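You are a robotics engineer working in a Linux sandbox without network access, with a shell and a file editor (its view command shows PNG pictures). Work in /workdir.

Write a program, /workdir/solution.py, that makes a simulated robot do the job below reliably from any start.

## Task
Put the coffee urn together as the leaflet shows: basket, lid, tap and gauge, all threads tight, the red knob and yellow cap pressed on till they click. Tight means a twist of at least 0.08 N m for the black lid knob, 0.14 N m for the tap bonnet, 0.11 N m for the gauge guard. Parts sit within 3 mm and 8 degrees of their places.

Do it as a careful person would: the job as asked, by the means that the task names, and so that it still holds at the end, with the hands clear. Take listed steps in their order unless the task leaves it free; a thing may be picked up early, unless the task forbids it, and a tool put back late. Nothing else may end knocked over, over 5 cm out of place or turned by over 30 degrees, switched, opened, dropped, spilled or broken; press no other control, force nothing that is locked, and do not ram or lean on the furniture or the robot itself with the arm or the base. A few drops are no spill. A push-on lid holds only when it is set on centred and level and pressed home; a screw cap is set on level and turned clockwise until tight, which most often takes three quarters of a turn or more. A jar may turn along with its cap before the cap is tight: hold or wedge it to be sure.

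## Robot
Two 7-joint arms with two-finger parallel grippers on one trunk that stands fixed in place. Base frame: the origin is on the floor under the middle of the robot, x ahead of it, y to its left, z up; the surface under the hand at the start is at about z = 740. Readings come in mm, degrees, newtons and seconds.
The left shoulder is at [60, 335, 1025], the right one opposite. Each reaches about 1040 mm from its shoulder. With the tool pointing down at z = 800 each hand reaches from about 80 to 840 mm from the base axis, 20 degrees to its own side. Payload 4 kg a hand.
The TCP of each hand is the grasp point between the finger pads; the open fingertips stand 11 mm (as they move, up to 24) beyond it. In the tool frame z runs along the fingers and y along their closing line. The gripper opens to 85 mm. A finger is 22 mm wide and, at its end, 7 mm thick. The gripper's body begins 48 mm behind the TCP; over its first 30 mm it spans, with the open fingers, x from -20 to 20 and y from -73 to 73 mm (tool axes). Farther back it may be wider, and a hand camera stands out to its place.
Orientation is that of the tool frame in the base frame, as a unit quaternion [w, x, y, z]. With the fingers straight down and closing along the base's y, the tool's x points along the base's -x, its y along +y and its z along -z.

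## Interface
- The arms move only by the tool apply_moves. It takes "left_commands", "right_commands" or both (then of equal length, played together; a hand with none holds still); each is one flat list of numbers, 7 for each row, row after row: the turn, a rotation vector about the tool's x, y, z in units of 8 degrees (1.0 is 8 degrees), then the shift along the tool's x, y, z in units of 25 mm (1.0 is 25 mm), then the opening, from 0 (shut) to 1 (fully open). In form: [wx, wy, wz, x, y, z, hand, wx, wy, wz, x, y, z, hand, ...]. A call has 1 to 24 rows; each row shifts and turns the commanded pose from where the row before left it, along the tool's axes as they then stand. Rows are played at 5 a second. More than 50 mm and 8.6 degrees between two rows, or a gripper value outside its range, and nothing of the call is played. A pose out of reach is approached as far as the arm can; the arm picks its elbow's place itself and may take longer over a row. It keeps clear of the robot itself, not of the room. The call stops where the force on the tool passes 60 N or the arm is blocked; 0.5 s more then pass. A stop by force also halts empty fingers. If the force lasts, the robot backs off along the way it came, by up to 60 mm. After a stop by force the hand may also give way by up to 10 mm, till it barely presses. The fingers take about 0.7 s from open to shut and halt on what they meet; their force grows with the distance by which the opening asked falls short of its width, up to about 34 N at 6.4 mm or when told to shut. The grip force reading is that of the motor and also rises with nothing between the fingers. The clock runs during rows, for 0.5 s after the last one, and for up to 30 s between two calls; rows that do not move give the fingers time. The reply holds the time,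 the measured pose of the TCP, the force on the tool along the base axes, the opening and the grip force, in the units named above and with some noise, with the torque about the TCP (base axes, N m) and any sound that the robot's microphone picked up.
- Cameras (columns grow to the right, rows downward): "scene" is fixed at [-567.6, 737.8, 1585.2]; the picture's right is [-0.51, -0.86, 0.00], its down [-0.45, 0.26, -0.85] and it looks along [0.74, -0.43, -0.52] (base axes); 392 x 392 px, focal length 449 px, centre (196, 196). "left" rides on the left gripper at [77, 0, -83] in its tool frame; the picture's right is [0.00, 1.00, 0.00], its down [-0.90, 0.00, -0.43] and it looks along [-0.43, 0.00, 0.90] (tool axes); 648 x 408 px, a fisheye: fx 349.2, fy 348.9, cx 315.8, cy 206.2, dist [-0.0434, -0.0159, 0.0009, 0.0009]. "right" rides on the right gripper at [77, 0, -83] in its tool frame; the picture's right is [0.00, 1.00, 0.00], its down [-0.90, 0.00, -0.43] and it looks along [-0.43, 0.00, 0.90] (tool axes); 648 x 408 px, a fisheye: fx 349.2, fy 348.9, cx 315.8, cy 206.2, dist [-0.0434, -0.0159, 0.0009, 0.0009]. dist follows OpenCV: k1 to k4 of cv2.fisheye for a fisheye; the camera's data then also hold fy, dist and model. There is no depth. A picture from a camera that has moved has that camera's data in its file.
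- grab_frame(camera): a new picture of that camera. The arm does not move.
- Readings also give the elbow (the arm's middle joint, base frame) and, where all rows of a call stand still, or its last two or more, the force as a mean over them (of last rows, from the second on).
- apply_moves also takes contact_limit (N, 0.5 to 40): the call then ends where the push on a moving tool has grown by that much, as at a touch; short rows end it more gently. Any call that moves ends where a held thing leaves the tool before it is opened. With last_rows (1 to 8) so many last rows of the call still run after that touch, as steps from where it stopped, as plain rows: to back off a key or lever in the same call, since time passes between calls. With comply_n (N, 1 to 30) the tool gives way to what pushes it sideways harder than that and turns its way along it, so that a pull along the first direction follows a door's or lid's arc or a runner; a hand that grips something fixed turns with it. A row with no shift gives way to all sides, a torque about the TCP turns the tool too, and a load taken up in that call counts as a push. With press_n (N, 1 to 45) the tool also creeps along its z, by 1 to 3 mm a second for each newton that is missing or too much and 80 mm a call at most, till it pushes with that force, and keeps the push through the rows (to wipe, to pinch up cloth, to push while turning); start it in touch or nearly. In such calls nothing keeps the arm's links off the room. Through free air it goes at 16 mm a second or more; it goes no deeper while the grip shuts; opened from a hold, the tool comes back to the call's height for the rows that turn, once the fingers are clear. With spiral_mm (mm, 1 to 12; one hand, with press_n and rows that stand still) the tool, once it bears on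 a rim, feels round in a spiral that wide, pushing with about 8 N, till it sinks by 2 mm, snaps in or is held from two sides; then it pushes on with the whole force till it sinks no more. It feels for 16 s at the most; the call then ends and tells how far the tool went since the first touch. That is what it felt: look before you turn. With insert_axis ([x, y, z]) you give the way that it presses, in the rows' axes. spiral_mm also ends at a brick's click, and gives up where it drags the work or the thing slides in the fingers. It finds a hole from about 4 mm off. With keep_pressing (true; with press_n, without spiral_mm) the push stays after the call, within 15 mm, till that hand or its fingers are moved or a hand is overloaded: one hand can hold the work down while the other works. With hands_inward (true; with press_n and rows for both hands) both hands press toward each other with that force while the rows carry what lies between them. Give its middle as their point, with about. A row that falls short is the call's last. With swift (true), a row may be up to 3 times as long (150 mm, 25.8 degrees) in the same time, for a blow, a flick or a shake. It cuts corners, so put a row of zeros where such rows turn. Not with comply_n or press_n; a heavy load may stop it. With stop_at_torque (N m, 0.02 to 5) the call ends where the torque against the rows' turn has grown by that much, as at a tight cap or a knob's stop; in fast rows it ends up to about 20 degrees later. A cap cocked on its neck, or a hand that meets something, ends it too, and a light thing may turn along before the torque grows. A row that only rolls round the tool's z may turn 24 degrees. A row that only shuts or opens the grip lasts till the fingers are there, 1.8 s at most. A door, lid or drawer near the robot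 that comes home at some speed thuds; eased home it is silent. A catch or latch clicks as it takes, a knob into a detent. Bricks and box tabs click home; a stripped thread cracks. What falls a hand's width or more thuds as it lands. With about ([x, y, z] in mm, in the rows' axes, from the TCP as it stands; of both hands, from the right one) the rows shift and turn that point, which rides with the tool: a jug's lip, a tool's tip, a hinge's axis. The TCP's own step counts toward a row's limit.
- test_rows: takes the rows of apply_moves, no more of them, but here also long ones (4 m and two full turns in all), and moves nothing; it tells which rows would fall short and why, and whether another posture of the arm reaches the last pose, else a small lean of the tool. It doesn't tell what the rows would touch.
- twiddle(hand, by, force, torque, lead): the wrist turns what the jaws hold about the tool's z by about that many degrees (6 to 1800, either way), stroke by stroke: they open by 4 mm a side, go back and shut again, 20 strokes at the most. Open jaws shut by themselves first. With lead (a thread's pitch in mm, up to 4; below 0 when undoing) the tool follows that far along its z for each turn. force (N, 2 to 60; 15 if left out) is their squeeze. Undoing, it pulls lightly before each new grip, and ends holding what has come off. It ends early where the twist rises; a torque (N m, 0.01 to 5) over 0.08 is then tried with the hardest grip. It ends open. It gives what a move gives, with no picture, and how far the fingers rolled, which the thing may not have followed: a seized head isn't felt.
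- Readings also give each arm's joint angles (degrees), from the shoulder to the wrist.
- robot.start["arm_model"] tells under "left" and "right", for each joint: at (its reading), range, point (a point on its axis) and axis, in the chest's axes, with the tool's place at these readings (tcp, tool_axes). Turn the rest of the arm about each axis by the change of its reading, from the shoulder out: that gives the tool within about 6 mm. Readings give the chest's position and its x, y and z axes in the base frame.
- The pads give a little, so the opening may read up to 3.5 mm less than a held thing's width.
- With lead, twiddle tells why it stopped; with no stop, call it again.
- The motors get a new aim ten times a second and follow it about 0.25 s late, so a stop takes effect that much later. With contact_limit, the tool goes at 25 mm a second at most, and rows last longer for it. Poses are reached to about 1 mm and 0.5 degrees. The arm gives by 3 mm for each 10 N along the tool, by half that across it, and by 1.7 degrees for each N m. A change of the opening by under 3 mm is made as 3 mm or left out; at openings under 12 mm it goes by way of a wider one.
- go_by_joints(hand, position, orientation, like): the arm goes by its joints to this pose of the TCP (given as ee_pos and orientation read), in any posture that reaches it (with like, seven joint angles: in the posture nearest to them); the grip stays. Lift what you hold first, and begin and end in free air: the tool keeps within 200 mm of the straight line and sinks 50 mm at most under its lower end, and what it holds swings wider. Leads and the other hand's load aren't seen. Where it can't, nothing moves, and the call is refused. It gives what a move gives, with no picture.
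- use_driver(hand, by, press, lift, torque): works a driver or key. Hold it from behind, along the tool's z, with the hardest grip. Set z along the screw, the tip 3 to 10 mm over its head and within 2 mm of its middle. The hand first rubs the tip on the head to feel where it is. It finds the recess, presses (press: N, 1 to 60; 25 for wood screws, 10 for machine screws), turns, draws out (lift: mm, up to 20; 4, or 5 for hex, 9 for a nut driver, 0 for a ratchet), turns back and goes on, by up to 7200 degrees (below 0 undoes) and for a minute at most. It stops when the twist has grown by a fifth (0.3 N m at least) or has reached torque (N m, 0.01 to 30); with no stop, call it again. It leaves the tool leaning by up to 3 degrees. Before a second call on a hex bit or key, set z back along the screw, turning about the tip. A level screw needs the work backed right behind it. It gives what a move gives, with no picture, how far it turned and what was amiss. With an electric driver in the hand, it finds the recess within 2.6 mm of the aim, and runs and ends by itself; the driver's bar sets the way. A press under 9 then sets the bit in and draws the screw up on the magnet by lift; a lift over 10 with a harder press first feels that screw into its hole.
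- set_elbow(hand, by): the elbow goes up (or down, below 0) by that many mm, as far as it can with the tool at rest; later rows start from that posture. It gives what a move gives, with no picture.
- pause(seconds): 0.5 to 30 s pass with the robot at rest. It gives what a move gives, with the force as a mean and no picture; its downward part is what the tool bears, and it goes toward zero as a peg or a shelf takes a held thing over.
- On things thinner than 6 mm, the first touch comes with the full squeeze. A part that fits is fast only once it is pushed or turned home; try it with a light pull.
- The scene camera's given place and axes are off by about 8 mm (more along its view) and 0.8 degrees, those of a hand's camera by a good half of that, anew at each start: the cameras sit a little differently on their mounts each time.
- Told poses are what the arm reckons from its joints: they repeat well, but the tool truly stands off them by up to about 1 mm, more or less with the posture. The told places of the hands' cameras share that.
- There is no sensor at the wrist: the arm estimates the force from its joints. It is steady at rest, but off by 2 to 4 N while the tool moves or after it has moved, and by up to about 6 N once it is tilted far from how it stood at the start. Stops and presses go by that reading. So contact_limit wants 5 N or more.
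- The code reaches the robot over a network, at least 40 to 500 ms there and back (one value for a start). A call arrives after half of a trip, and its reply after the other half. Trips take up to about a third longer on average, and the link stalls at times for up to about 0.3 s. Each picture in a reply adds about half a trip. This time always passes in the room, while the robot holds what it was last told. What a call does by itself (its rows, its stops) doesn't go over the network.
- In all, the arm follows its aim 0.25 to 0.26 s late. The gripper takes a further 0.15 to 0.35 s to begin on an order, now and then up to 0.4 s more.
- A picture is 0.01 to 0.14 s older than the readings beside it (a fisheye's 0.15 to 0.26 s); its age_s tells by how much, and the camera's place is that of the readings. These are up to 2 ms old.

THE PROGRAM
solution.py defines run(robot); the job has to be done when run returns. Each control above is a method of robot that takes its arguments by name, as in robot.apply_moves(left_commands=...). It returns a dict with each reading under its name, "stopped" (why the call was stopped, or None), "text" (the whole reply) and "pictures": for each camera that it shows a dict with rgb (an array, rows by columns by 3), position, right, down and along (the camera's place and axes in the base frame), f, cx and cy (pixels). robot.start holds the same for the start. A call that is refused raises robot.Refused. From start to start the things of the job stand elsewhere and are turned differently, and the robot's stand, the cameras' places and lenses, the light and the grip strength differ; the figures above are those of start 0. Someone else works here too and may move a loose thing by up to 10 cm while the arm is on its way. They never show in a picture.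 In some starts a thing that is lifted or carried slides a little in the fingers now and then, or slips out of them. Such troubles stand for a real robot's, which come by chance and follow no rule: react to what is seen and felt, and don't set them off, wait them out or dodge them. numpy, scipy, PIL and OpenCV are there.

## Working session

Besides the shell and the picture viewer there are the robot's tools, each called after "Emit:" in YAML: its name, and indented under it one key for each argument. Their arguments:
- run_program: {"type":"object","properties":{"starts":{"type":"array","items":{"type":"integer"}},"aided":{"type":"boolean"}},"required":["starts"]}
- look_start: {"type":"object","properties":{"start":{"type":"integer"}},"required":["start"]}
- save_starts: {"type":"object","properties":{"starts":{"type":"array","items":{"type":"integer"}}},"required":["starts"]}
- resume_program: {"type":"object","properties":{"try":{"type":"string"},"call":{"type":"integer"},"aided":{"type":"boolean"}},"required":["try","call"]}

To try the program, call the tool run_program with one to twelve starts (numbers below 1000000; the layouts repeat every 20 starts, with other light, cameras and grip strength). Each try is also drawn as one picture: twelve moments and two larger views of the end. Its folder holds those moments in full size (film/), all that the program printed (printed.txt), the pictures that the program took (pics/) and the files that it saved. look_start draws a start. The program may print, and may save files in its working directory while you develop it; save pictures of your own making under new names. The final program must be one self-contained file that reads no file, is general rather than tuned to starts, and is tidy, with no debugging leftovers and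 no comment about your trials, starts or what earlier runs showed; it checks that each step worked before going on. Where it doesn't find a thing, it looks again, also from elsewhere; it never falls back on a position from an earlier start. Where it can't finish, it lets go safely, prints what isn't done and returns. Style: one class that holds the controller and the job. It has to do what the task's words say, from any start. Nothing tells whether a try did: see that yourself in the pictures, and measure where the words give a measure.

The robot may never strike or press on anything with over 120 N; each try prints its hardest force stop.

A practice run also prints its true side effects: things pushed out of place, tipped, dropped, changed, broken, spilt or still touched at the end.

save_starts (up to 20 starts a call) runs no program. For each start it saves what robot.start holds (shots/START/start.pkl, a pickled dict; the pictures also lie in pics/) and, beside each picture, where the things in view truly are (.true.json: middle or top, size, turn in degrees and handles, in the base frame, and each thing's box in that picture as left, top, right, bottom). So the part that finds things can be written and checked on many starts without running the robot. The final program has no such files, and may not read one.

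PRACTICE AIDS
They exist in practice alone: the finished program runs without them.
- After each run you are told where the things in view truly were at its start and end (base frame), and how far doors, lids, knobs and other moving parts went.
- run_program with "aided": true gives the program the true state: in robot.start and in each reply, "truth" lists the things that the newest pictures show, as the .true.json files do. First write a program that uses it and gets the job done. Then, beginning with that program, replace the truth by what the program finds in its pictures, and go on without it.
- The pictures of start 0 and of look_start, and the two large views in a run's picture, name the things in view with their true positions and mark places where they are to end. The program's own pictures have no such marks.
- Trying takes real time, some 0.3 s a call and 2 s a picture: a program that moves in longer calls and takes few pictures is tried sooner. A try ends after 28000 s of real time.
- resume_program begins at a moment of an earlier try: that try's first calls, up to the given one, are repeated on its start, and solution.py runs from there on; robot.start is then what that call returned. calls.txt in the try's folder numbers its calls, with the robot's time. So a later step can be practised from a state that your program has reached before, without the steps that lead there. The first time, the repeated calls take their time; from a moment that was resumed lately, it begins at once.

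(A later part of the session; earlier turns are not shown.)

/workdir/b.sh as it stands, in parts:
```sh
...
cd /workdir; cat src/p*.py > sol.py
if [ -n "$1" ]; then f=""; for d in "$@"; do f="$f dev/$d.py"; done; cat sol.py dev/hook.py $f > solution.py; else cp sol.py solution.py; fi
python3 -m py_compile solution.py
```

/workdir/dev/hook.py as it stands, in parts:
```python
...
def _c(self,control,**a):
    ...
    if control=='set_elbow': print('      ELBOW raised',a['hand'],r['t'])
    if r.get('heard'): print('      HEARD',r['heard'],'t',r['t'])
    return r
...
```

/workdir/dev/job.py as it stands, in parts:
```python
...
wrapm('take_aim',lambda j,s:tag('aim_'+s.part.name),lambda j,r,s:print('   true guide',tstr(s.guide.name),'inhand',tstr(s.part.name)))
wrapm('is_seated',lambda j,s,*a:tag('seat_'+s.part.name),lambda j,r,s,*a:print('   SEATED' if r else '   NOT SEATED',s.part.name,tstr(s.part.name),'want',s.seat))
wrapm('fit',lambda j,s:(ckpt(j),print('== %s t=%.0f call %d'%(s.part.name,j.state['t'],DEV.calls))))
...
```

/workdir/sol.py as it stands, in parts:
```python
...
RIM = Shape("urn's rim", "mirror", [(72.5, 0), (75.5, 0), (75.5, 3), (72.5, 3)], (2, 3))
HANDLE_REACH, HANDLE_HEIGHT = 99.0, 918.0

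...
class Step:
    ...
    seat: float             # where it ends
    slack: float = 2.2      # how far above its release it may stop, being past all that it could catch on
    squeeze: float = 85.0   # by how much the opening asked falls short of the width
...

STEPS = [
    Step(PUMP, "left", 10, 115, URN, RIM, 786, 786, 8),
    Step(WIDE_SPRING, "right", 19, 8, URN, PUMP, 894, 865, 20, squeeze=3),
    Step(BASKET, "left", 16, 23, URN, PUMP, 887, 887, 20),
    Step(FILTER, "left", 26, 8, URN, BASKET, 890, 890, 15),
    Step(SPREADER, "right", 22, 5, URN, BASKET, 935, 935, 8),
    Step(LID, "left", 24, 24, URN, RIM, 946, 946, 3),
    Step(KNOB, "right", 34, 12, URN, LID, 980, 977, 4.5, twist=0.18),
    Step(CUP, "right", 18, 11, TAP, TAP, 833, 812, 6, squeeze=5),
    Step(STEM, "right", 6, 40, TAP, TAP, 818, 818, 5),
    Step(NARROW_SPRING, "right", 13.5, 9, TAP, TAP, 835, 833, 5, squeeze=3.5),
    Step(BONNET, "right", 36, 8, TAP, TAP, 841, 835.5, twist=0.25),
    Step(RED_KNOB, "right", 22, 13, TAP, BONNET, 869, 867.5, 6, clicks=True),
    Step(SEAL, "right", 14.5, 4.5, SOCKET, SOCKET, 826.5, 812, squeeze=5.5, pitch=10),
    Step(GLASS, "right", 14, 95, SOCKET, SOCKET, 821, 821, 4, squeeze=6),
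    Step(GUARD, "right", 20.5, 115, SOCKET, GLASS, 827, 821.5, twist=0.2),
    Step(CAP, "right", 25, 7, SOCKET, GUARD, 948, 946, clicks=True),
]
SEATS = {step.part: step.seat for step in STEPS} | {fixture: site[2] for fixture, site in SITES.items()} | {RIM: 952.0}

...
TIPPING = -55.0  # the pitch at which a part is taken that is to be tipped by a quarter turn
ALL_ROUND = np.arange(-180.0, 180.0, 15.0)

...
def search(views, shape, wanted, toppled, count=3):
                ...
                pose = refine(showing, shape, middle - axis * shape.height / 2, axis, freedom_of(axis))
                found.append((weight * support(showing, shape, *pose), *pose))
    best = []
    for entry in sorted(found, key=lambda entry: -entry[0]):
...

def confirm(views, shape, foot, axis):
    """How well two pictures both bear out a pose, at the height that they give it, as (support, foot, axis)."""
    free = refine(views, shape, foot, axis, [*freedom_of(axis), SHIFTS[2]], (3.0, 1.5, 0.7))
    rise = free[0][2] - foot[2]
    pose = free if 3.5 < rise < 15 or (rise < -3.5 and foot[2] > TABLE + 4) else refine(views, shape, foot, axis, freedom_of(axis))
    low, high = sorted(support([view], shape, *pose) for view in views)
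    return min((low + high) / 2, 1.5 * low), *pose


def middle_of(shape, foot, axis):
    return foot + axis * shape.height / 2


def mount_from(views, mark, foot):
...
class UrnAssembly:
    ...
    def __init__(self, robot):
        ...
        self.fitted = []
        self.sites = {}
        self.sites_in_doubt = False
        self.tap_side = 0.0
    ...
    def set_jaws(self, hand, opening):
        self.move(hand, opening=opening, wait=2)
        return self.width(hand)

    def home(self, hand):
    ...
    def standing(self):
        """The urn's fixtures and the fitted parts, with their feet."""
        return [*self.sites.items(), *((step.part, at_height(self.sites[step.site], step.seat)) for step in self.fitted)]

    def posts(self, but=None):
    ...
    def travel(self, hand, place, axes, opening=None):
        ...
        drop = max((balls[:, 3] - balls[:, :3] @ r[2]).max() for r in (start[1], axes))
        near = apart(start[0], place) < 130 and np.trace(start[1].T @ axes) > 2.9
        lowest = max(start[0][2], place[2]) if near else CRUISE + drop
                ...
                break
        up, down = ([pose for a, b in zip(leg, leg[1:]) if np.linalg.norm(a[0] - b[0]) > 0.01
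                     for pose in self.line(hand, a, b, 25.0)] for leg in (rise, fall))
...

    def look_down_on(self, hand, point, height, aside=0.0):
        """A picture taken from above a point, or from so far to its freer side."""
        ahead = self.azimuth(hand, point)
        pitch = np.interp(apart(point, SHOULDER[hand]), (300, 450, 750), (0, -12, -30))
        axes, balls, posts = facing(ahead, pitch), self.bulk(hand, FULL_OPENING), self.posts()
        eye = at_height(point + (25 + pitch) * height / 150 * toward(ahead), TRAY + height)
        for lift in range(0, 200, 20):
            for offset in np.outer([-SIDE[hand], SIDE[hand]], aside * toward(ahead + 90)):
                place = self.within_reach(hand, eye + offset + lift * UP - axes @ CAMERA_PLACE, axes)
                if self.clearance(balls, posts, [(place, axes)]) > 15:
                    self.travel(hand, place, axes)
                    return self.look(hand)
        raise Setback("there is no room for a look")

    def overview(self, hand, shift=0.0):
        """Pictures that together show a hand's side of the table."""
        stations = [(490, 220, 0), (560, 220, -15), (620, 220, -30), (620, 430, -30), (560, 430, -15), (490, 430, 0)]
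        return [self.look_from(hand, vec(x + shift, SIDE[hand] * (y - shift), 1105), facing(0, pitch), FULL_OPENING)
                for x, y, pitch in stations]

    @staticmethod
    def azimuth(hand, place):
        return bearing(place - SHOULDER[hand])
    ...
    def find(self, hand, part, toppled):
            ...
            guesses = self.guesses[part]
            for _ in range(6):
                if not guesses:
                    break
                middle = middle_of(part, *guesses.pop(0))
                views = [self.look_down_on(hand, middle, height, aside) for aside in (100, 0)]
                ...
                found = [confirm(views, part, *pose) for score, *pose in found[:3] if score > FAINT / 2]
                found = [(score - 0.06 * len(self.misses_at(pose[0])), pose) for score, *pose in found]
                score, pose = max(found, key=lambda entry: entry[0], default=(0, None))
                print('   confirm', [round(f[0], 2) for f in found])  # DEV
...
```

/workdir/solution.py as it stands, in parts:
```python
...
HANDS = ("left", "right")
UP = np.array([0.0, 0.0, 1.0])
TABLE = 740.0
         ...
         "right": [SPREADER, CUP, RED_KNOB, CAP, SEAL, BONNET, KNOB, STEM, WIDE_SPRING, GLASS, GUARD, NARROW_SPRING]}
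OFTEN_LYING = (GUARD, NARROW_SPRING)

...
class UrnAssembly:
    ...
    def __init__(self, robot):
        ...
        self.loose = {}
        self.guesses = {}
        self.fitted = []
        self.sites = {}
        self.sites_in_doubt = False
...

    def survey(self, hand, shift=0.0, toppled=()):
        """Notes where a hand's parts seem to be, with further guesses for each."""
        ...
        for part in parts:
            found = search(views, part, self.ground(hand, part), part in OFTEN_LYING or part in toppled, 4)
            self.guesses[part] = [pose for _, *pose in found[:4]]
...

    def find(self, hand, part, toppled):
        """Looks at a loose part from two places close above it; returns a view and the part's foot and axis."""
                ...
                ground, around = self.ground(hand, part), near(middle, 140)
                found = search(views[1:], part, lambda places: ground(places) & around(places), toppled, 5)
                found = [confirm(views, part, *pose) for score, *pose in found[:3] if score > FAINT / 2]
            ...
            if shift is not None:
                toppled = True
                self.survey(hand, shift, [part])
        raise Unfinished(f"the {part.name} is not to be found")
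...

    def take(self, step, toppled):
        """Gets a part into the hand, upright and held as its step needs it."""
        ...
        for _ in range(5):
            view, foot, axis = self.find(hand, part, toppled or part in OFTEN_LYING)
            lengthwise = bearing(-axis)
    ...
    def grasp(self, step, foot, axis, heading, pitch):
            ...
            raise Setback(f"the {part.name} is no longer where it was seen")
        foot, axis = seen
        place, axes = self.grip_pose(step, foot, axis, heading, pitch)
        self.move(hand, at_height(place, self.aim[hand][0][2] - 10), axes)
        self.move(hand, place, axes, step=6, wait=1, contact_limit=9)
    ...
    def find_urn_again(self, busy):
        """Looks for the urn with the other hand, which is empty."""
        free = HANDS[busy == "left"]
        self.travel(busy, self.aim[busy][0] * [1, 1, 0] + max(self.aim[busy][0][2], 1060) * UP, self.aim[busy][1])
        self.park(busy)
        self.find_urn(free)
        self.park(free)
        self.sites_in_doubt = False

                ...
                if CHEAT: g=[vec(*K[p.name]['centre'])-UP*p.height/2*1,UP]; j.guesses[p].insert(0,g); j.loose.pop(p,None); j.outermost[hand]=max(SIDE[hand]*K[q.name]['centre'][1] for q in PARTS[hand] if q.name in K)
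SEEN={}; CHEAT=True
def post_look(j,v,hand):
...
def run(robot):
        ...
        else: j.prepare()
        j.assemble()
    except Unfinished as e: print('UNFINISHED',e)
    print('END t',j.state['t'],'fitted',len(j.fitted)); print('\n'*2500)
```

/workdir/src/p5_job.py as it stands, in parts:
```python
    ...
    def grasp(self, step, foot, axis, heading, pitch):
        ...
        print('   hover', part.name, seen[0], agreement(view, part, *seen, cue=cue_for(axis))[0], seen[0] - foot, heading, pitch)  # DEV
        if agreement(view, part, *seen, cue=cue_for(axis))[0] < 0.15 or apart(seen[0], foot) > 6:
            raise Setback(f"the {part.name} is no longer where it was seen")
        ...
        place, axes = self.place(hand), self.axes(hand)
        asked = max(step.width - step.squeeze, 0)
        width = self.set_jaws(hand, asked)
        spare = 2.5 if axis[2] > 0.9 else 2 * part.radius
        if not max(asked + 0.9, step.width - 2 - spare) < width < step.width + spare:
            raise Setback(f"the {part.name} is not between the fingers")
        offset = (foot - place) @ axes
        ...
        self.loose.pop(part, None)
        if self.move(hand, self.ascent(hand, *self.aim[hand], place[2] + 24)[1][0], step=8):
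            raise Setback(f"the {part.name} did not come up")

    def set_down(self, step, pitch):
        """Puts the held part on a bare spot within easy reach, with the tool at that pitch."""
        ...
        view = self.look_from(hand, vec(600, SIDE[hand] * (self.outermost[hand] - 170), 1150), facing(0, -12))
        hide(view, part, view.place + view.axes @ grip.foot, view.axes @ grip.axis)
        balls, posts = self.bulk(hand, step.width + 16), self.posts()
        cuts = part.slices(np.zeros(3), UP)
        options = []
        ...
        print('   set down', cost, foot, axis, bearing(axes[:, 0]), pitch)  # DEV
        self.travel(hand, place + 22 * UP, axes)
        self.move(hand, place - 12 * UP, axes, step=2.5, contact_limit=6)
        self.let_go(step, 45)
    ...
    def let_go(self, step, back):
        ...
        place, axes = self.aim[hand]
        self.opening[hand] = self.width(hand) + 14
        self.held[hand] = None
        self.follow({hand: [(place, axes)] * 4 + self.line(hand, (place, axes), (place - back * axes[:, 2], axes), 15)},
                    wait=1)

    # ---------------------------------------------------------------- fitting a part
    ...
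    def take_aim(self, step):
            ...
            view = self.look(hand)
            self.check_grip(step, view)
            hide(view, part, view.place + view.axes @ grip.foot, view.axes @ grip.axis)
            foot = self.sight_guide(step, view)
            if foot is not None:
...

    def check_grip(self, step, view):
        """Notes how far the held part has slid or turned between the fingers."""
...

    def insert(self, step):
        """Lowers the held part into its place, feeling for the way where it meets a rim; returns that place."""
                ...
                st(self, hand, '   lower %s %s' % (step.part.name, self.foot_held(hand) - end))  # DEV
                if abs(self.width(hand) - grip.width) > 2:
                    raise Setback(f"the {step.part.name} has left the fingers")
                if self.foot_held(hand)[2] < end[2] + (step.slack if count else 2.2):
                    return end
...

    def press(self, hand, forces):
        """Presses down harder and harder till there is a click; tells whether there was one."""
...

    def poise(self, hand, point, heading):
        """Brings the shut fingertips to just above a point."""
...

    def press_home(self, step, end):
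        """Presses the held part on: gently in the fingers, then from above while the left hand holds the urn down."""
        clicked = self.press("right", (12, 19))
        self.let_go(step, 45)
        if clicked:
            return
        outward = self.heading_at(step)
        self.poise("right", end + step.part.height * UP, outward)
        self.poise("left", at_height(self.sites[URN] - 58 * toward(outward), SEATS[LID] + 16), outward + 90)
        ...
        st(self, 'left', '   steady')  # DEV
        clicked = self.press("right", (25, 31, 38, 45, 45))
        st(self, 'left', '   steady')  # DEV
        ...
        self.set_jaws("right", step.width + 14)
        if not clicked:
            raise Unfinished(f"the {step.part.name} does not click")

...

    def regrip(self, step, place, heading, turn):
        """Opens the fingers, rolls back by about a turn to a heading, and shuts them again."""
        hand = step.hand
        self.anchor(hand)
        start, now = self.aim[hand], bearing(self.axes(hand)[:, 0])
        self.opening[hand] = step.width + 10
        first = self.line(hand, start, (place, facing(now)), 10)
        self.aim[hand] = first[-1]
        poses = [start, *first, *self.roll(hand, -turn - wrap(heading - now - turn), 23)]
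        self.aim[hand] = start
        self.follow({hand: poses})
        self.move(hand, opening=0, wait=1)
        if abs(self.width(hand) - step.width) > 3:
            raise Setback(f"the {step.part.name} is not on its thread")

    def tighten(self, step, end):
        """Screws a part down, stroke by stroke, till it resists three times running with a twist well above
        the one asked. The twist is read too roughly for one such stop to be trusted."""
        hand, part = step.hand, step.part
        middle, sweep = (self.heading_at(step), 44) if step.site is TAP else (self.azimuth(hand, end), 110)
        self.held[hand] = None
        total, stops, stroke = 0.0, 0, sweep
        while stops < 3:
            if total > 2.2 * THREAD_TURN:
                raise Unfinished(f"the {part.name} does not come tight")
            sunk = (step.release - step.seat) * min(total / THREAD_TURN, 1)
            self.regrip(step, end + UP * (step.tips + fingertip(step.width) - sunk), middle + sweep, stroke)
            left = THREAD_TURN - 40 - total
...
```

View /workdir/tmp/a.png

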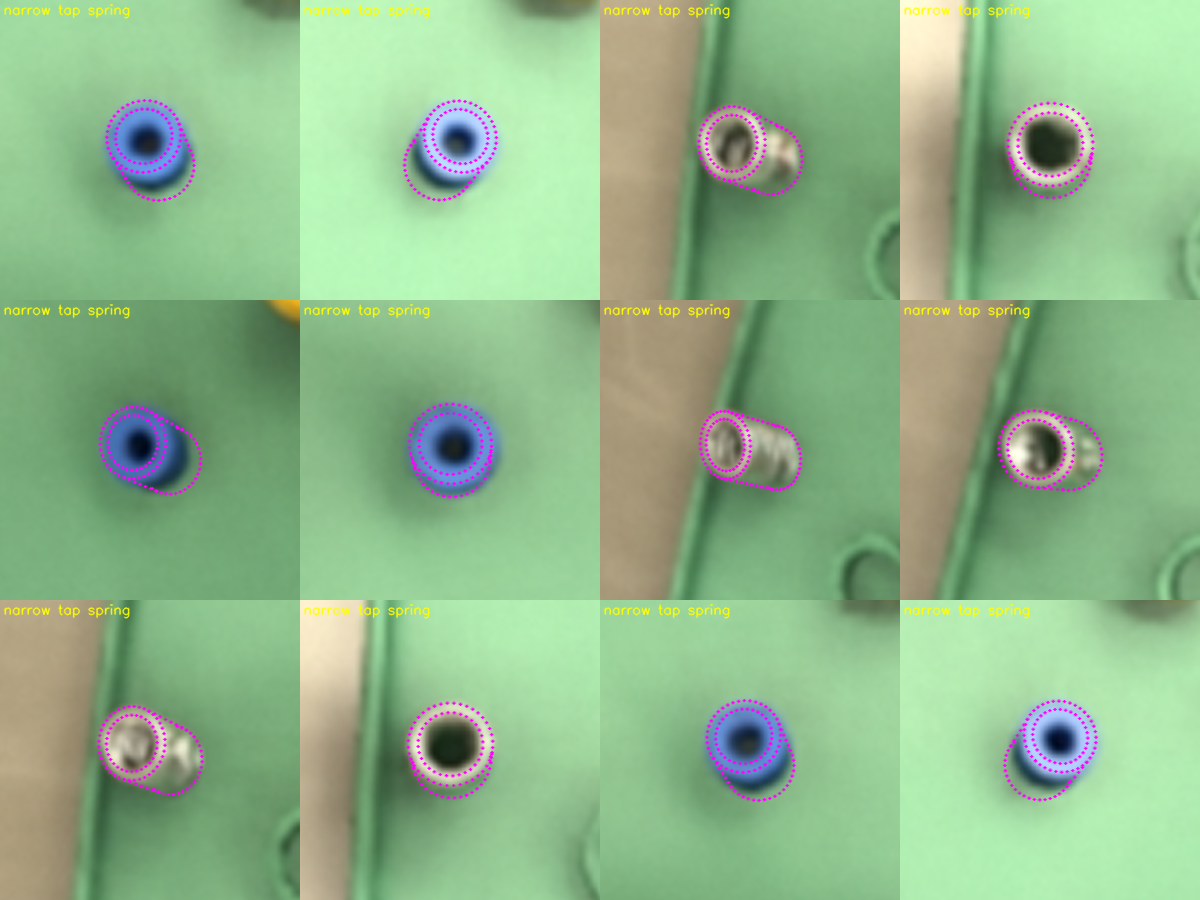

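```bash
cd /workdir && cat dev/ed.py && PYTHONPATH=dev:$PYTHONPATH python3 - <<'E'
from ed import *
# vision
sub(p2,'''                found.append((weight * support(showing, shape, *pose), *pose))
''','''                if wanted(middle_of(shape, *pose)[None])[0]:
                    found.append((weight * support(showing, shape, *pose), *pose))
''')
s=open(p2).read(); a=s.index('def confirm('); b=s.index('def middle_of(')
s=s[:a]+'''def confirm(views, shape, foot, axis):
    """How well two pictures both bear out a pose, as (support, foot, axis). They may give it another height."""
    def rated(pose):
        low, high = sorted(support([view], shape, *pose) for view in views)
        return min((low + high) / 2, 1.5 * low), *pose

    level = rated(refine(views, shape, foot, axis, freedom_of(axis)))
    free = rated(refine(views, shape, foot, axis, [*freedom_of(axis), SHIFTS[2]], (3.0, 1.5, 0.7)))
    rise = free[1][2] - foot[2]
    return free if free[0] > 1.1 * level[0] and 3 < abs(rise) and -7 < rise < 15 and free[1][2] > TABLE - 2 else level


'''+s[b:]
open(p2,'w').write(s)

# parts
sub(p1,'''HANDLE_REACH, HANDLE_HEIGHT''','''TOP_COILS = {spring: Shape("top coil", "steel", spring.profile * [1, 0.07] + [0, spring.height - 2], (2, 3))
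             for spring in (WIDE_SPRING, NARROW_SPRING)}
HANDLE_REACH, HANDLE_HEIGHT''')
sub(p1,'''    slack: float = 2.2 ''','''    shows: float            # how well a picture must agree for it to count as being there
    slack: float = 2.2 ''')
s=open(p1).read(); a=s.index('STEPS = ['); b=s.index('SEATS = ')
s=s[:a]+'''STEPS = [
    Step(PUMP, "left", 10, 115, URN, RIM, 786, 786, 0.28, 8),
    Step(WIDE_SPRING, "right", 19, 8, URN, PUMP, 894, 865, 0.16, 20, squeeze=3),
    Step(BASKET, "left", 16, 23, URN, PUMP, 887, 887, 0.28, 20),
    Step(FILTER, "left", 26, 8, URN, BASKET, 890, 890, 0.46, 15),
    Step(SPREADER, "right", 22, 5, URN, BASKET, 935, 935, 0.52, 8),
    Step(LID, "left", 24, 24, URN, RIM, 946, 946, 0.26, 3),
    Step(KNOB, "right", 34, 12, URN, LID, 980, 977, 0.2, 4.5, twist=0.18),
    Step(CUP, "right", 18, 11, TAP, TAP, 833, 812, 0.15, 6, squeeze=5),
    Step(STEM, "right", 6, 40, TAP, TAP, 818, 818, 0.3, 5),
    Step(NARROW_SPRING, "right", 13.5, 9, TAP, TAP, 835, 833, 0.24, 5, squeeze=3.5),
    Step(BONNET, "right", 36, 8, TAP, TAP, 841, 835.5, 0.28, twist=0.25),
    Step(RED_KNOB, "right", 22, 13, TAP, BONNET, 869, 867.5, 0.2, 6, clicks=True),
    Step(SEAL, "right", 14.5, 4.5, SOCKET, SOCKET, 826.5, 812, 0.15, squeeze=5.5, pitch=10),
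    Step(GLASS, "right", 14, 95, SOCKET, SOCKET, 821, 821, 0.28, 4, squeeze=6),
    Step(GUARD, "right", 20.5, 115, SOCKET, GLASS, 827, 821.5, 0.28, twist=0.2),
    Step(CAP, "right", 25, 7, SOCKET, GUARD, 948, 946, 0.2, clicks=True),
]
'''+s[b:]
open(p1,'w').write(s)

# arm
sub(p3,'''        self.move(hand, opening=opening, wait=2)
        return self.width(hand)
''','''        """Opens or shuts the fingers and waits till they are at rest."""
        self.move(hand, opening=opening, wait=1)
        for _ in range(4):
            before = self.width(hand)
            self.move(hand)
            if abs(self.width(hand) - before) < 0.9:
                break

    def holds(self, hand):
        return self.width(hand) > 2.5 and self.state[hand + "_finger_force"] > 1.5
''')
s=open(p3).read(); a=s.index('        near = apart(start[0], place) < 130'); b=s.index('        up, down = (')
s=s[:a]+'''        close = apart(start[0], place) < 130 and np.trace(start[1].T @ axes) > 2.9
        ways = []
        for lift in range(0, 200, 15):
            height = lift + (max(start[0][2], place[2]) if close else CRUISE + drop)
            rise, fall = self.ascent(hand, *start, height), self.ascent(hand, place, axes, height)[::-1]
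            corners = rise[1:] + fall[:2]
            room = min(self.clearance(balls, posts, [a, *self.line(hand, a, b, 12.0)]) for a, b in zip(corners, corners[1:]))
            ways.append((room - lift / 50, rise, fall))
            if room > 22:
                break
        _, rise, fall = max(ways, key=lambda way: way[0])
        across = self.line(hand, rise[-1], fall[0], 35.0)
'''+s[b:]
open(p3,'w').write(s)
sub(p3,'''        """The urn's fixtures and the fitted parts, with their feet."""
        return [*self.sites.items(), *((step.part, at_height(self.sites[step.site], step.seat)) for step in self.fitted)]
''','''        """The urn's fixtures and the parts on them, with their feet."""
        steps = self.fitted + [step for step in self.left_there if not self.held[step.hand]]
        return [*self.sites.items(), *((step.part, at_height(self.sites[step.site], step.seat)) for step in steps)]
''')
sub(p3,'''        self.sites = {}
''','''        self.left_there = []
        self.screwed = 0.0
        self.sites = {}
''')
# looking
s=open(p4).read(); a=s.index('    def look_down_on('); b=s.index('    def overview(')
s=s[:a]+'''    def look_down_on(self, hand, point, height, aside=0.0):
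        """A picture taken from above a point, or from so far to a side from which nothing hides it."""
        ahead = self.azimuth(hand, point)
        pitch = np.interp(apart(point, SHOULDER[hand]), (300, 450, 750), (0, -12, -30))
        axes, balls, posts = facing(ahead, pitch), self.bulk(hand, FULL_OPENING), self.posts()
        screens = posts[(np.linalg.norm(posts[:, :2] - point[:2], axis=1) > posts[:, 3] + 5)]
        eye = at_height(point + (25 + pitch) * height / 150 * toward(ahead), TRAY + height)
        options = []
        for lift in range(0, 200, 20):
            for turn in (-90, 90, -135, 135):
                offset = aside * toward(ahead + SIDE[hand] * turn) + lift * UP
                place = self.within_reach(hand, eye + offset - axes @ CAMERA_PLACE, axes)
                if self.clearance(balls, posts, [(place, axes)]) > 15:
                    ray = np.linspace(point, place + axes @ CAMERA_PLACE, 30)
                    room = self.clearance(np.zeros((1, 4)), screens, [(p, axes) for p in ray[2:]])
                    options.append((max(20 - room, 0) + lift / 5 + abs(turn) / 20, place))
        if not options:
            raise Setback("there is no room for a look")
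        self.travel(hand, min(options, key=lambda option: option[0])[1], axes)
        return self.look(hand)

'''+s[b:]
open(p4,'w').write(s)
sub(p4,'''                found = [(score - 0.06 * len(self.misses_at(pose[0])), pose) for score, *pose in found]
''','''                found = [(score - 0.06 * len(self.misses_at(pose[0])) - apart(middle_of(part, *pose), middle) / 2000, pose)
                         for score, *pose in found]
''')

# job
sub(p5,'''        if agreement(view, part, *seen, cue=cue_for(axis))[0] < 0.15 or apart(seen[0], foot) > 6:''',
'''        if agreement(view, part, *seen, cue=cue_for(axis))[0] < 0.15 or apart(seen[0], foot) > (6 if axis[2] > 0.9 else 9):''')
sub(p5,'''        asked = max(step.width - step.squeeze, 0)
        width = self.set_jaws(hand, asked)
        spare = 2.5 if axis[2] > 0.9 else 2 * part.radius
        if not max(asked + 0.9, step.width - 2 - spare) < width < step.width + spare:
            raise''','''        self.set_jaws(hand, step.width - step.squeeze)
        width, spare = self.width(hand), 2.5 if axis[2] > 0.9 else 2 * part.radius
        st(self, hand, '   shut')  # DEV
        if not (self.holds(hand) and step.width - 3 - spare < width < step.width + spare):
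            raise''')
sub(p5,'''        if self.move(hand, self.ascent(hand, *self.aim[hand], place[2] + 24)[1][0], step=8):
''','''        self.move(hand, self.ascent(hand, *self.aim[hand], place[2] + 24)[1][0], step=8)
        st(self, hand, '   lifted')  # DEV
        if self.state["stopped"] or not self.holds(hand):
''')
sub(p5,'''        hide(view, part, view.place + view.axes @ grip.foot, view.axes @ grip.axis)
        balls, posts = self.bulk(hand, step.width + 16), self.posts()
''','''        self.check_grip(step, view)
        balls, posts = self.bulk(hand, step.width + 16), self.posts()
''')
sub(p5,'''        self.travel(hand, place + 22 * UP, axes)
''','''        self.travel(hand, self.ascent(hand, place, axes, place[2] + 20 + part.height / 8)[1][0], axes)
''')
sub(p5,'''        self.opening[hand] = self.width(hand) + 14
        self.held[hand] = None
        self.follow({hand: [(place, axes)] * 4 + self.line(hand, (place, axes), (place - back * axes[:, 2], axes), 15)},
                    wait=1)
''','''        self.held[hand] = None
        self.set_jaws(hand, max(self.width(hand), step.width) + 14)
        self.move(hand, place - back * axes[:, 2], step=15, wait=1)
''')
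sub(p5,'''            self.check_grip(step, view)
            hide(view, part, view.place + view.axes @ grip.foot, view.axes @ grip.axis)
''','''            self.check_grip(step, view)
''')
s=open(p5).read(); a=s.index('    def check_grip('); b=s.index('    def insert(')
s=s[:a]+'''    def check_hold(self, step):
        if not self.holds(step.hand) or abs(self.width(step.hand) - self.held[step.hand].width) > 3:
            raise Setback(f"the {step.part.name} has left its place in the fingers")

    def check_grip(self, step, view):
        """Notes how far the held part has slid or turned between the fingers, and leaves it out of the view."""
        def fit(slide, tilt):
            turn = turned([0, tilt, 0])
            foot, axis = pad + turn @ (grip.foot - pad - slide * grip.axis), turn @ grip.axis
            return agreement(view, part, view.place + view.axes @ foot, view.axes @ axis, 1.2)[0], foot, axis

        self.check_hold(step)
        part, grip = step.part, self.held[step.hand]
        pad = UP * (fingertip(grip.width) - 5)
        tilts = range(-12, 13, 2) if part.height > 40 else [0]
        kept = max(fit(slide, 0)[0] for slide in (-1, 0, 1))
        score, foot, axis = max((fit(slide, tilt) for tilt in tilts for slide in np.arange(part.height - step.tips)),
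                                key=lambda entry: entry[0])
        print('   grip', step.part.name, round(kept, 2), round(score, 2), foot - grip.foot, swing(grip.axis, axis)[1])  # DEV
        if score > max(1.8 * kept, 0.27):
            print('   ADOPTED')  # DEV
            grip.foot, grip.axis = foot, axis
        hide(view, part, view.place + view.axes @ grip.foot, view.axes @ grip.axis)

'''+s[b:]
s=s.replace('''                if abs(self.width(hand) - grip.width) > 2:
                    raise Setback(f"the {step.part.name} has left the fingers")
''','''                self.check_hold(step)
''')
a=s.index('    def press_home('); b=s.index('        outward = self.heading_at(step)')
s=s[:a]+'''    def press_home(self, step, end):
        """Presses a part on: gently in the fingers, then from above while the left hand holds the urn down."""
        if self.held["right"]:
            self.press("right", (12, 19))
            self.let_go(step, 45)
        if self.clicked():
            return
'''+s[b:]
s=s.replace('''        clicked = self.press("right", (25, 31, 38, 45, 45))''','''        self.press("right", (25, 31, 38, 45, 45))''').replace('''        if not clicked:
            raise Unfinished(f"the {step.part.name} does not click")''','''        if not self.clicked():
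            raise Unfinished(f"the {step.part.name} does not click")''')
a=s.index('    def press(self'); b=s.index('    def poise(')
s=s[:a]+'''    def clicked(self):
        return "snap" in self.sounds or "click" in self.sounds

    def press(self, hand, forces):
        """Presses down harder and harder till there is a click."""
        for force in forces:
            if not self.clicked():
                self.stay(hand, 5, press_n=force)
                st(self, hand, '   press %d' % force)  # DEV

'''+s[b:]
a=s.index('    def regrip('); b=s.index('    def find_urn_again(')
s=s[:a]+'''    def regrip(self, step, place, heading, turn):
        """Opens the fingers, rolls back by about a turn to a heading, and shuts them again at a place."""
        hand = step.hand
        self.anchor(hand)
        self.opening[hand] = step.width + 11
        back = turn + wrap(heading - bearing(self.axes(hand)[:, 0]) - turn)
        self.follow({hand: [self.aim[hand]] * 2 + self.roll(hand, -back, 23)})
        self.anchor(hand)
        self.move(hand, place, facing(heading), step=4)
        self.move(hand, opening=0, wait=1)
        if abs(self.width(hand) - step.width) > 3:
            self.set_jaws(hand, 0)
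        if abs(self.width(hand) - step.width) > 3:
            raise Setback(f"the {step.part.name} is not on its thread")

    def tighten(self, step, end):
        """Screws a part down, stroke by stroke, till it resists three times running with a twist well above
        the one asked. The twist is read too roughly for one such stop to be trusted."""
        def grip_place():
            sunk = (step.release - step.seat) * min(self.screwed / THREAD_TURN, 1)
            return end + UP * (step.tips + fingertip(step.width) - sunk)

        hand, part = step.hand, step.part
        middle, sweep = (self.heading_at(step), 44) if step.site is TAP else (self.azimuth(hand, end), 110)
        if not self.held[hand]:
            self.travel(hand, grip_place() + 45 * UP, facing(self.heading_at(step)), step.width + 14)
            self.move(hand, grip_place(), step=6, wait=1, contact_limit=9)
        self.held[hand] = None
        stops, stroke = 0, sweep
        while stops < 3:
            if self.screwed > 2.2 * THREAD_TURN:
                raise Unfinished(f"the {part.name} does not come tight")
            self.regrip(step, grip_place(), middle + sweep, stroke)
            left = THREAD_TURN - 40 - self.screwed
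            if left > 15:
                stop = self.follow({hand: self.roll(hand, min(2 * sweep, left), 15)}, press_n=7, stop_at_torque=0.4)
            else:
                stop = self.follow({hand: self.roll(hand, 88, 4)}, press_n=11 if part is KNOB or left < -150 else 7,
                                   stop_at_torque=step.twist)
            stroke = (middle + sweep - bearing(self.axes(hand)[:, 0]) + 10) % 360 - 10
            self.screwed += stroke
            st(self, hand, '   turn %d' % self.screwed)  # DEV
            stops = stops + 1 if stop and stroke < 30 else 0
        self.anchor(hand)
        self.let_go(step, 60)
        if self.screwed < THREAD_TURN - 60:
            raise Unfinished(f"the {part.name} binds on its thread")

    def find_seated(self, step, expected):
        """Where a part stands in its place, as the point at which it is let go; None if it is not seen there.
        A part that is expected there needs to show less well."""
        hand, part, site = step.hand, step.part, self.sites[step.site]
        shape, least = TOP_COILS.get(part, part), step.shows * (0.6 if expected else 1.0)
        for turn in (0, 20):
            if part in (CUP, SEAL):
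                view = self.look_down_on(hand, at_height(site, step.seat), 280 + turn)
            else:
                if turn or not expected:
                    height = max(step.release + step.tips + 84, self.entry_height(step) + 50)
                    self.travel(hand, at_height(site, height), facing(self.heading_at(step) + turn), step.width + 14)
                view = self.look(hand)
            heights = np.linspace(step.seat, step.release, 3) if step.twist or step.clicks else [step.seat]
            feet = [at_height(site + shift, z) for z in heights for shift in WITHIN_3_MM]
            score, foot = max(((agreement(view, shape, foot, UP)[0], foot) for foot in feet), key=lambda entry: entry[0])
            print('   seat', step.part.name, round(score, 2), round(least, 2), foot - site, expected)  # DEV
            if score > least:
                return at_height(foot, step.release)
        return None

    def recover(self, step):
        """Sorts a hand out after a setback: it keeps a part that it holds well, and else ends empty and clear."""
        hand, grip = step.hand, self.held[step.hand]
        for each in HANDS:
            self.anchor(each)
        if grip:
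            self.set_jaws(hand, self.opening[hand])
        if grip and self.holds(hand):
            shifted, grip.width = abs(self.width(hand) - grip.width) > 3, self.width(hand)
            if shifted:
                self.set_down(step, self.upright_pitch(hand))
            return
        if grip:
            self.guesses[step.part].insert(0, (at_height(self.place(hand), TRAY), UP))
        self.let_go(step, 45)

'''+s[b:]
a=s.index('    def fit(self, step):'); b=s.index('    # ---------------------------------------------------------------- the job')
s=s[:a]+'''    def try_to_fit(self, step, again):
        hand, part = step.hand, step.part
        if again:
            self.recover(step)
        if self.sites_in_doubt:
            self.find_urn_again(hand)
        end = self.find_seated(step, False) if self.left_there and not self.held[hand] else None
        if end is None:
            if not self.held[hand]:
                self.left_there = []
                if part is LID:
                    self.measure_rim(step)
                self.take(step, again)
            self.left_there, self.sounds, self.screwed = [step], "", 0.0
            end = self.insert(step)
        if step.clicks:
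            self.press_home(step, end)
        elif step.twist:
            self.tighten(step, end)
        elif self.held[hand]:
            self.let_go(step, max(60, self.entry_height(step) + 25 - step.release - step.tips))
        if self.find_seated(step, True) is None:
            self.sites_in_doubt = True
            raise Setback(f"the {part.name} is not seen in its place")

    def fit(self, step):
        self.misses.clear()
        for attempt in range(8):
            try:
                self.try_to_fit(step, attempt > 0)
            except Setback as setback:
                print(f"{step.part.name}: {setback}; trying again")
            else:
                self.fitted, self.left_there = self.fitted + [step], []
                return
        raise Unfinished(f"the {step.part.name} could not be fitted")

'''+s[b:]
open(p5,'w').write(s)
sub(p1,'''ALL_ROUND = ''','''WITHIN_3_MM = [vec(x, y, 0) for x in np.arange(-3, 3.1, 0.6) for y in np.arange(-3, 3.1, 0.6) if np.hypot(x, y) < 3.2]
ALL_ROUND = ''')
sub(job,'''wrapm('is_seated',lambda j,s,*a:tag('seat_'+s.part.name),lambda j,r,s,*a:print('   SEATED' if r else''','''wrapm('find_seated',lambda j,s,*a:tag('seat_'+s.part.name),lambda j,r,s,*a:print('   SEATED' if r is not None else''')
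E
grep -n "set_jaws\|\.width(hand) + 14" src/p5_job.py
```

```text
import os
os.chdir('/workdir')
p0,p1,p2,p3,p4,p5=['src/'+n+'.py' for n in('p0_head','p1_parts','p2_vision','p3_arm','p4_find','p5_job')]; job='dev/job.py'
def sub(f,a,b,c=1):
    s=open(f).read(); assert a in s,(f,a[:60]); open(f,'w').write(s.replace(a,b,c))
def between(f,a,b,new):
    s=open(f).read(); i=s.index(a); j=s.index(b,i) if b else len(s); open(f,'w').write(s[:i]+new+s[j:])
152:        self.set_jaws(hand, step.width - step.squeeze)
205:        self.set_jaws(hand, max(self.width(hand), step.width) + 14)
324:        self.set_jaws(hand, 0)
345:        self.set_jaws("right", step.width + 14)
365:            self.set_jaws(hand, 0)
429:            self.set_jaws(hand, self.opening[hand])
```

```bash
cd /workdir && PYTHONPATH=dev:$PYTHONPATH python3 - <<'E'
from ed import *
between(p5,'    def find_seated(','    def recover(','''    def find_seated(self, step, expected):
        """Where a part stands in its place, as the point at which it is let go; None if it is not seen there.
        A part that is expected there needs to show less well."""
        hand, part, site = step.hand, step.part, self.sites[step.site]
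        for turn in (0, 20):
            if part in (CUP, SEAL):
                view = self.look_down_on(hand, at_height(site, step.seat), 280 + turn)
            else:
                if turn or not expected:
                    height = max(step.release + step.tips + 84, self.entry_height(step) + 50)
                    self.travel(hand, at_height(site, height), facing(self.heading_at(step) + turn), step.width + 14)
                view = self.look(hand)
            if part in TOP_COILS:
                _, foot = locate(view, step.guide, at_height(site, SEATS[step.guide]), 9)
                score = max(agreement(view, TOP_COILS[part], at_height(foot + vec(x, y, 0), step.seat), UP)[0]
                            for x in np.arange(-1.6, 1.7, 0.4) for y in np.arange(-1.6, 1.7, 0.4))
            else:
                heights = np.linspace(step.seat, step.release, 3) if step.twist or step.clicks else [step.seat]
                score, foot = max((locate(view, part, at_height(site, z), 9) for z in heights), key=lambda entry: entry[0])
            print('   seat', step.part.name, round(score, 2), step.shows, foot - site, expected)  # DEV
            if score > step.shows * (0.6 if expected else 1.0):
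                return at_height(foot, step.release)
        return None

''')
s=open(p1).read(); a=s.index('WITHIN_3_MM'); b=s.index('ALL_ROUND = '); open(p1,'w').write(s[:a]+s[b:])
sub(p1,'OFTEN_LYING = (GUARD, NARROW_SPRING)','OFTEN_LYING = {GUARD, NARROW_SPRING}')
sub(p3,'''        self.guesses = {}
''','''        self.guesses = {}
        self.maybe_toppled = set(OFTEN_LYING)
''')
sub(p4,'def survey(self, hand, shift=0.0, toppled=()):','def survey(self, hand, shift=0.0):')
sub(p4,'part in OFTEN_LYING or part in toppled, 4)','part in self.maybe_toppled, 4)')
sub(p4,'def find(self, hand, part, toppled):','def find(self, hand, part):')
sub(p4,'around(places), toppled, 5)','around(places), part in self.maybe_toppled, 5)')
sub(p4,'''                toppled = True
                self.survey(hand, shift, [part])''','''                self.maybe_toppled.add(part)
                self.survey(hand, shift)''')
sub(p5,'def take(self, step, toppled):','def take(self, step):')
sub(p5,'self.find(hand, part, toppled or part in OFTEN_LYING)','self.find(hand, part)')
sub(p5,'''            toppled = True
''','')
sub(p5,'''        foot, axis = seen
''','''        foot, axis = seen
        self.maybe_toppled.add(part)
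''')
sub(p5,'self.take(step, again)','self.take(step)')
sub(p5,'''        self.move(hand, place - back * axes[:, 2], step=15, wait=1)''','''        self.move(hand, self.within_reach(hand, place - back * axes[:, 2], axes), step=15, wait=1)''')
sub(p5,'''            self.recover(step)
        if self.sites_in_doubt''','''            self.recover(step)
            self.park(OTHER[hand])
        if self.sites_in_doubt''')
sub(p5,'''        free = HANDS[busy == "left"]
        self.travel(busy, self.aim[busy][0] * [1, 1, 0] + max(self.aim[busy][0][2], 1060) * UP, self.aim[busy][1])
        self.park(busy)
        self.find_urn(free)
        self.park(free)
''','''        self.travel(busy, *self.ascent(busy, *self.aim[busy], 1060)[-1])
        self.park(busy)
        self.find_urn(OTHER[busy])
        self.park(OTHER[busy])
''')
sub(p0,'''UP = np.array''','''OTHER = {"left": "right", "right": "left"}
UP = np.array''')
between(p5,'    # ---------------------------------------------------------------- the job',None,'''    # ---------------------------------------------------------------- the job

    def persist(self, action, *arguments):
        """Carries out a move or a look with empty hands, backing off and starting over where it is stopped."""
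        for _ in range(3):
            try:
                return action(*arguments)
            except Setback as setback:
                print(f"{setback}; trying again")
                self.back_off()
        raise Unfinished("the arms have no room to move")

    def back_off(self):
        for hand in HANDS:
            self.anchor(hand)
            self.move(hand, *self.ascent(hand, *self.aim[hand], self.place(hand)[2] + 50)[-1], step=15, wait=1)

    def prepare(self):
        for hand in HANDS:
            self.home(hand)
        for hand in HANDS:
            self.persist(self.calibrate, hand)
            self.persist(self.park, hand)
        self.persist(self.set_up_urn)
        self.persist(self.survey, "right")
        self.persist(self.park, "right")
        self.persist(self.survey, "left")

    def assemble(self):
        busy = STEPS[max(len(self.fitted) - 1, 0)].hand
        for step in STEPS[len(self.fitted):]:
            if step.hand != busy:
                self.persist(self.park, busy)
                busy = step.hand
            self.fit(step)
        self.persist(self.park, busy)

    def give_up(self, reason):
        """Puts down what is held, takes the hands away and tells what is left to do."""
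        left = STEPS[len(self.fitted):]
        print(f"Stopped: {reason}. Not fitted: {', '.join(step.part.name for step in left) or 'nothing'}.")
        for step in left[:1]:
            try:
                self.recover(step)
                if self.held[step.hand]:
                    self.set_down(step, self.upright_pitch(step.hand))
            except (Setback, Unfinished, self.robot.Refused) as trouble:
                print(f"The {step.part.name} could not be put down: {trouble}.")
        for hand in HANDS:
            try:
                self.anchor(hand)
                self.park(hand)
            except (Setback, self.robot.Refused) as trouble:
                print(f"The {hand} arm stays where it is: {trouble}.")

    def run(self):
        try:
            self.prepare()
            self.assemble()
        except (Unfinished, self.robot.Refused) as reason:
            self.give_up(reason)
        else:
            print("The urn is put together.")


def run(robot):
    UrnAssembly(robot).run()
''')
sub(job,'''    except Unfinished as e: print('UNFINISHED',e)''','''    except Unfinished as e: print('UNFINISHED',e); j.give_up(e)''')
sub(job,'''        j.assemble()''','''        if STOP_AT: del STEPS[STOP_AT:]
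        j.assemble()''')
sub(job,'''SEEN={}; CHEAT=True''','''SEEN={}; CHEAT=False; STOP_AT=None''')
sub('dev/hook.py',"    if r.get('heard')","    if r.get('stopped') and not any(k in a for k in('contact_limit','stop_at_torque')): print('      STOP',r['stopped'],r['t'])\n    if r.get('heard')")
E
echo "STOP_AT=9" > dev/s9.py; ./r.sh 030_start66 7 s9; python3 -m pyflakes solution.py 2>/dev/null | head
```

```text
resume try=030_start66 call=321
```

Emit:
resume_program:
  try: "030_start66"
  call: 321
  aided: true

```text
start 66: the program ran to its end; ended at 633 s after 45 calls; force stops 0; side effects: none; picture: runs/031_start66/film.png
truly, at the start (base frame, mm): coffee urn body middle [455.0, -24.0, 847.0], turned -90.0 degrees; pump tube middle [541.0, 173.0, 827.0], turned -97.0 degrees; wide basket spring middle [425.0, -241.0, 756.0], turned -90.0 degrees; coffee basket middle [365.0, 221.0, 769.0], turned -97.0 degrees; mesh filter middle [379.0, 364.0, 756.0], turned -97.0 degrees; water spreader middle [515.0, -276.0, 753.0], turned -90.0 degrees; urn lid middle [537.0, 318.0, 766.0], turned -97.0 degrees; seat cup middle [315.0, -241.0, 754.0], turned -90.0 degrees; tap stem middle [315.0, -306.0, 776.0], turned -90.0 degrees; narrow tap spring middle [237.0, -474.0, 746.0], turned -89.0 degrees; gauge seal middle [402.0, -517.0, 744.0], turned 31.0 degrees; gauge tube middle [540.0, -381.0, 807.0], turned -90.0 degrees; black lid knob middle [498.0, -416.0, 759.0], turned -17.0 degrees; tap bonnet middle [390.0, -301.0, 756.0], turned -90.0 degrees; red tap knob middle [385.0, -366.0, 760.0], turned -90.0 degrees; gauge guard middle [520.0, -535.0, 753.0], turned -148.0 degrees
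truly, at the end (base frame, mm): coffee urn body middle [523.0, -40.0, 847.0], turned 59.0 degrees; pump tube middle [494.0, -22.0, 868.0], turned -137.0 degrees; wide basket spring middle [493.0, -21.0, 876.0], turned -40.0 degrees; coffee basket middle [494.0, -22.0, 911.0], turned -137.0 degrees; mesh filter middle [494.0, -22.0, 901.0], turned -137.0 degrees; water spreader middle [493.0, -22.0, 943.0], turned -48.0 degrees; urn lid middle [493.0, -21.0, 967.0], turned -153.0 degrees; seat cup middle [609.0, -91.0, 821.0], turned -93.0 degrees; tap stem middle [608.0, -92.0, 849.0], turned -120.0 degrees; narrow tap spring middle [237.0, -474.0, 746.0], turned -89.0 degrees; gauge seal middle [402.0, -517.0, 744.0], turned 31.0 degrees; gauge tube middle [540.0, -381.0, 807.0], turned -90.0 degrees; black lid knob middle [493.0, -21.0, 991.0], turned 4.0 degrees; tap bonnet middle [390.0, -301.0, 756.0], turned -90.0 degrees; red tap knob middle [385.0, -366.0, 760.0], turned -90.0 degrees; gauge guard middle [520.0, -535.0, 753.0], turned -148.0 degrees
```

```bash
cd /workdir; W=200 ./show.sh 031_start66 '^== seat'; sed -n 322,345p runs/030_start66/calls.txt | tr '\n' ';'
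```

```text
== seat cup t=566 call 321
 confirm [0.8]
 found 0.86 [ 314.29 -241.45 754. ] [0. 0. 1.] true [315.0, -241.0, 754.0] z[745.0, 763.0]
 grips [102, 160, 207, 223]
 hover seat cup [ 314.46 -241.74 745. ] 0.86 [ 0.17 -0.29 0. ] -30.0 0.0
 down [ 1.14 0.04 -0.51] t=578.0 r [ 315.6 -241.7 779.5] hd -30.0 F [-0.8 -0.9 0.5] Tz 0.0 w 34.3 0.1 
 STOP row 2 : the held thing left the tool 580.2
 STOP row 1 : the held thing left the tool 581.7
 shut t=584.7 r [ 315.7 -241.9 780.8] hd -30.0 F [-1. -1.4 3.2] Tz -0.16 w 14.3 4.8 
 lifted t=585.9 r [ 314.8 -242.3 803.8] hd -30.0 F [ 1.1 -1.3 -0.8] Tz -0.24 w 14.3 4.2 
 held [-1.12 0. 34.5 ] 14.3
 grip seat cup 0.25 0.31 [-0.01 0. 2. ] 0.0
 aim seat cup tap 0.76 [608.36 -92.04 799. ] [ 1.64 -2.52 0. ]
 true guide - inhand [607.0, -89.0, 907.0] z[898.0, 916.0]
 lower seat cup [-0.08 0.27 0.7 ] t=594.9 r [609. -92.2 868.2] hd -30.5 F [-1.4 -2.6 4.1] Tz 0.01 w 14.3 4.5 
 seat seat cup 0.55 0.15 [-0.3 -0.06 13. ] True
 SEATED seat cup [609.0, -91.0, 821.0] z[812.0, 830.0] want 812
== tap stem t=602 call 345
 confirm [0.75]
 found 0.84 [ 314.09 -306.51 776. ] [0. 0. 1.] true [315.0, -306.0, 776.0] z[745.0, 807.0]
 grips [98, 131, 200, 221]
 hover tap stem [ 314.86 -306.54 745. ] 0.75 [ 0.77 -0.03 0. ] 0.0 0.0
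 down [-0.26 0.04 0.16] t=612.5 r [ 314.6 -306.5 809.2] hd 0.0 F [-1. -0.5 0.6] Tz -0.12 w 22.4 0.1 
 shut t=614.7 r [ 315. -306.4 809.3] hd 0.0 F [-0.5 -0.9 0.8] Tz -0.12 w 5.9 30.3 
 lifted t=616.0 r [ 315.4 -306.5 833.6] hd 0.0 F [ 0.1 -1.4 -0.5] Tz -0.12 w 5.9 30.4 
 held [ 0.13 0. 64.2 ] 5.9
 grip tap stem 0.25 0.29 [-1.58 0. -0.02] -1.9999999999426923
 aim tap stem tap 0.81 [608.14 -92.53 799. ] [-0.22 -0.49 0. ]
 true guide - inhand [608.0, -91.0, 930.0] z[899.0, 961.0]
 lower tap stem [ 0.24 -0.33 -0.9 ] t=625.2 r [607.9 -92.7 881.3] hd -30.1 F [ 0.1 -2. 2.3] Tz 0.08 w 5.9 30.0 
 seat tap stem 0.49 0.3 [ 0.58 -0.26 19. ] True
 SEATED tap stem [608.0, -92.0, 849.0] z[818.0, 880.0] want 818
END t 632.8 fitted 9
322 568.9 s apply_moves;323 569.9 s apply_moves;324 570.0 s grab_frame;325 571.4 s apply_moves;326 571.5 s grab_frame;327 574.8 s apply_moves;328 574.9 s grab_frame;329 575.7 s apply_moves;330 577.9 s apply_moves;331 580.1 s apply_moves;332 581.7 s apply_moves;333 582.9 s apply_moves;334 585.5 s apply_moves;335 588.5 s apply_moves;336 588.5 s grab_frame;337 590.0 s apply_moves;338 590.0 s grab_frame;339 593.0 s apply_moves;340 593.1 s grab_frame;341 594.0 s apply_moves;342 596.1 s apply_moves;343 598.4 s apply_moves;344 600.0 s apply_moves;345 601.1 s apply_moves;
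```

```bash
cd /workdir && grep -h '^   lower' runs/030_*/printed.txt runs/027_*/printed.txt | sed -E 's/^   lower ([a-z ]+) \[.* w ([0-9.]+) ([0-9.]+).*/\1|\2|\3/' | awk -F'|' '{if(!($1 in a)||$3<a[$1])a[$1]=$3; if(!($1 in b)||$2<b[$1])b[$1]=$2; if($2>c[$1])c[$1]=$2} END{for(k in a)print k,"minF",a[k],"w",b[k],c[k]}' | sort
PYTHONPATH=dev:$PYTHONPATH python3 - <<'E'
from ed import *
sub(p3,'''        for _ in range(4):
            before = self.width(hand)
            self.move(hand)
            if abs(self.width(hand) - before) < 0.9:
''','''        for _ in range(6):
            before = self.width(hand)
            if not self.move(hand) and abs(self.width(hand) - before) < 0.9:
''')
sub('dev/hook.py',"r['stopped'],r['t'])","r['stopped'],r['t'],'w',r['left_gripper_width'],r['right_gripper_width'])")
E
./r.sh
```

```text
black lid knob minF 31.9 w 33.1 34.0
coffee basket minF 31.8 w 15.5 16.1
gauge cap minF 32.2 w 24.8 25.0
gauge guard minF 32.4 w 19.2 20.8
gauge seal minF 10.4 w 10.8 12.7
gauge tube minF 17.7 w 13.2 13.6
mesh filter minF 32.1 w 25.5 26.0
narrow tap spring minF 17.1 w 12.9 13.7
pump tube minF 28.1 w 9.6 10.1
red tap knob minF 32.5 w 21.8 22.1
seat cup minF 4.4 w 14.3 15.7
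tap bonnet minF 33.0 w 34.8 36.0
tap stem minF 30.9 w 5.9 6.0
urn lid minF 32.0 w 23.4 24.1
water spreader minF 31.7 w 21.7 22.1
wide basket spring minF 16.3 w 17.6 18.9
```

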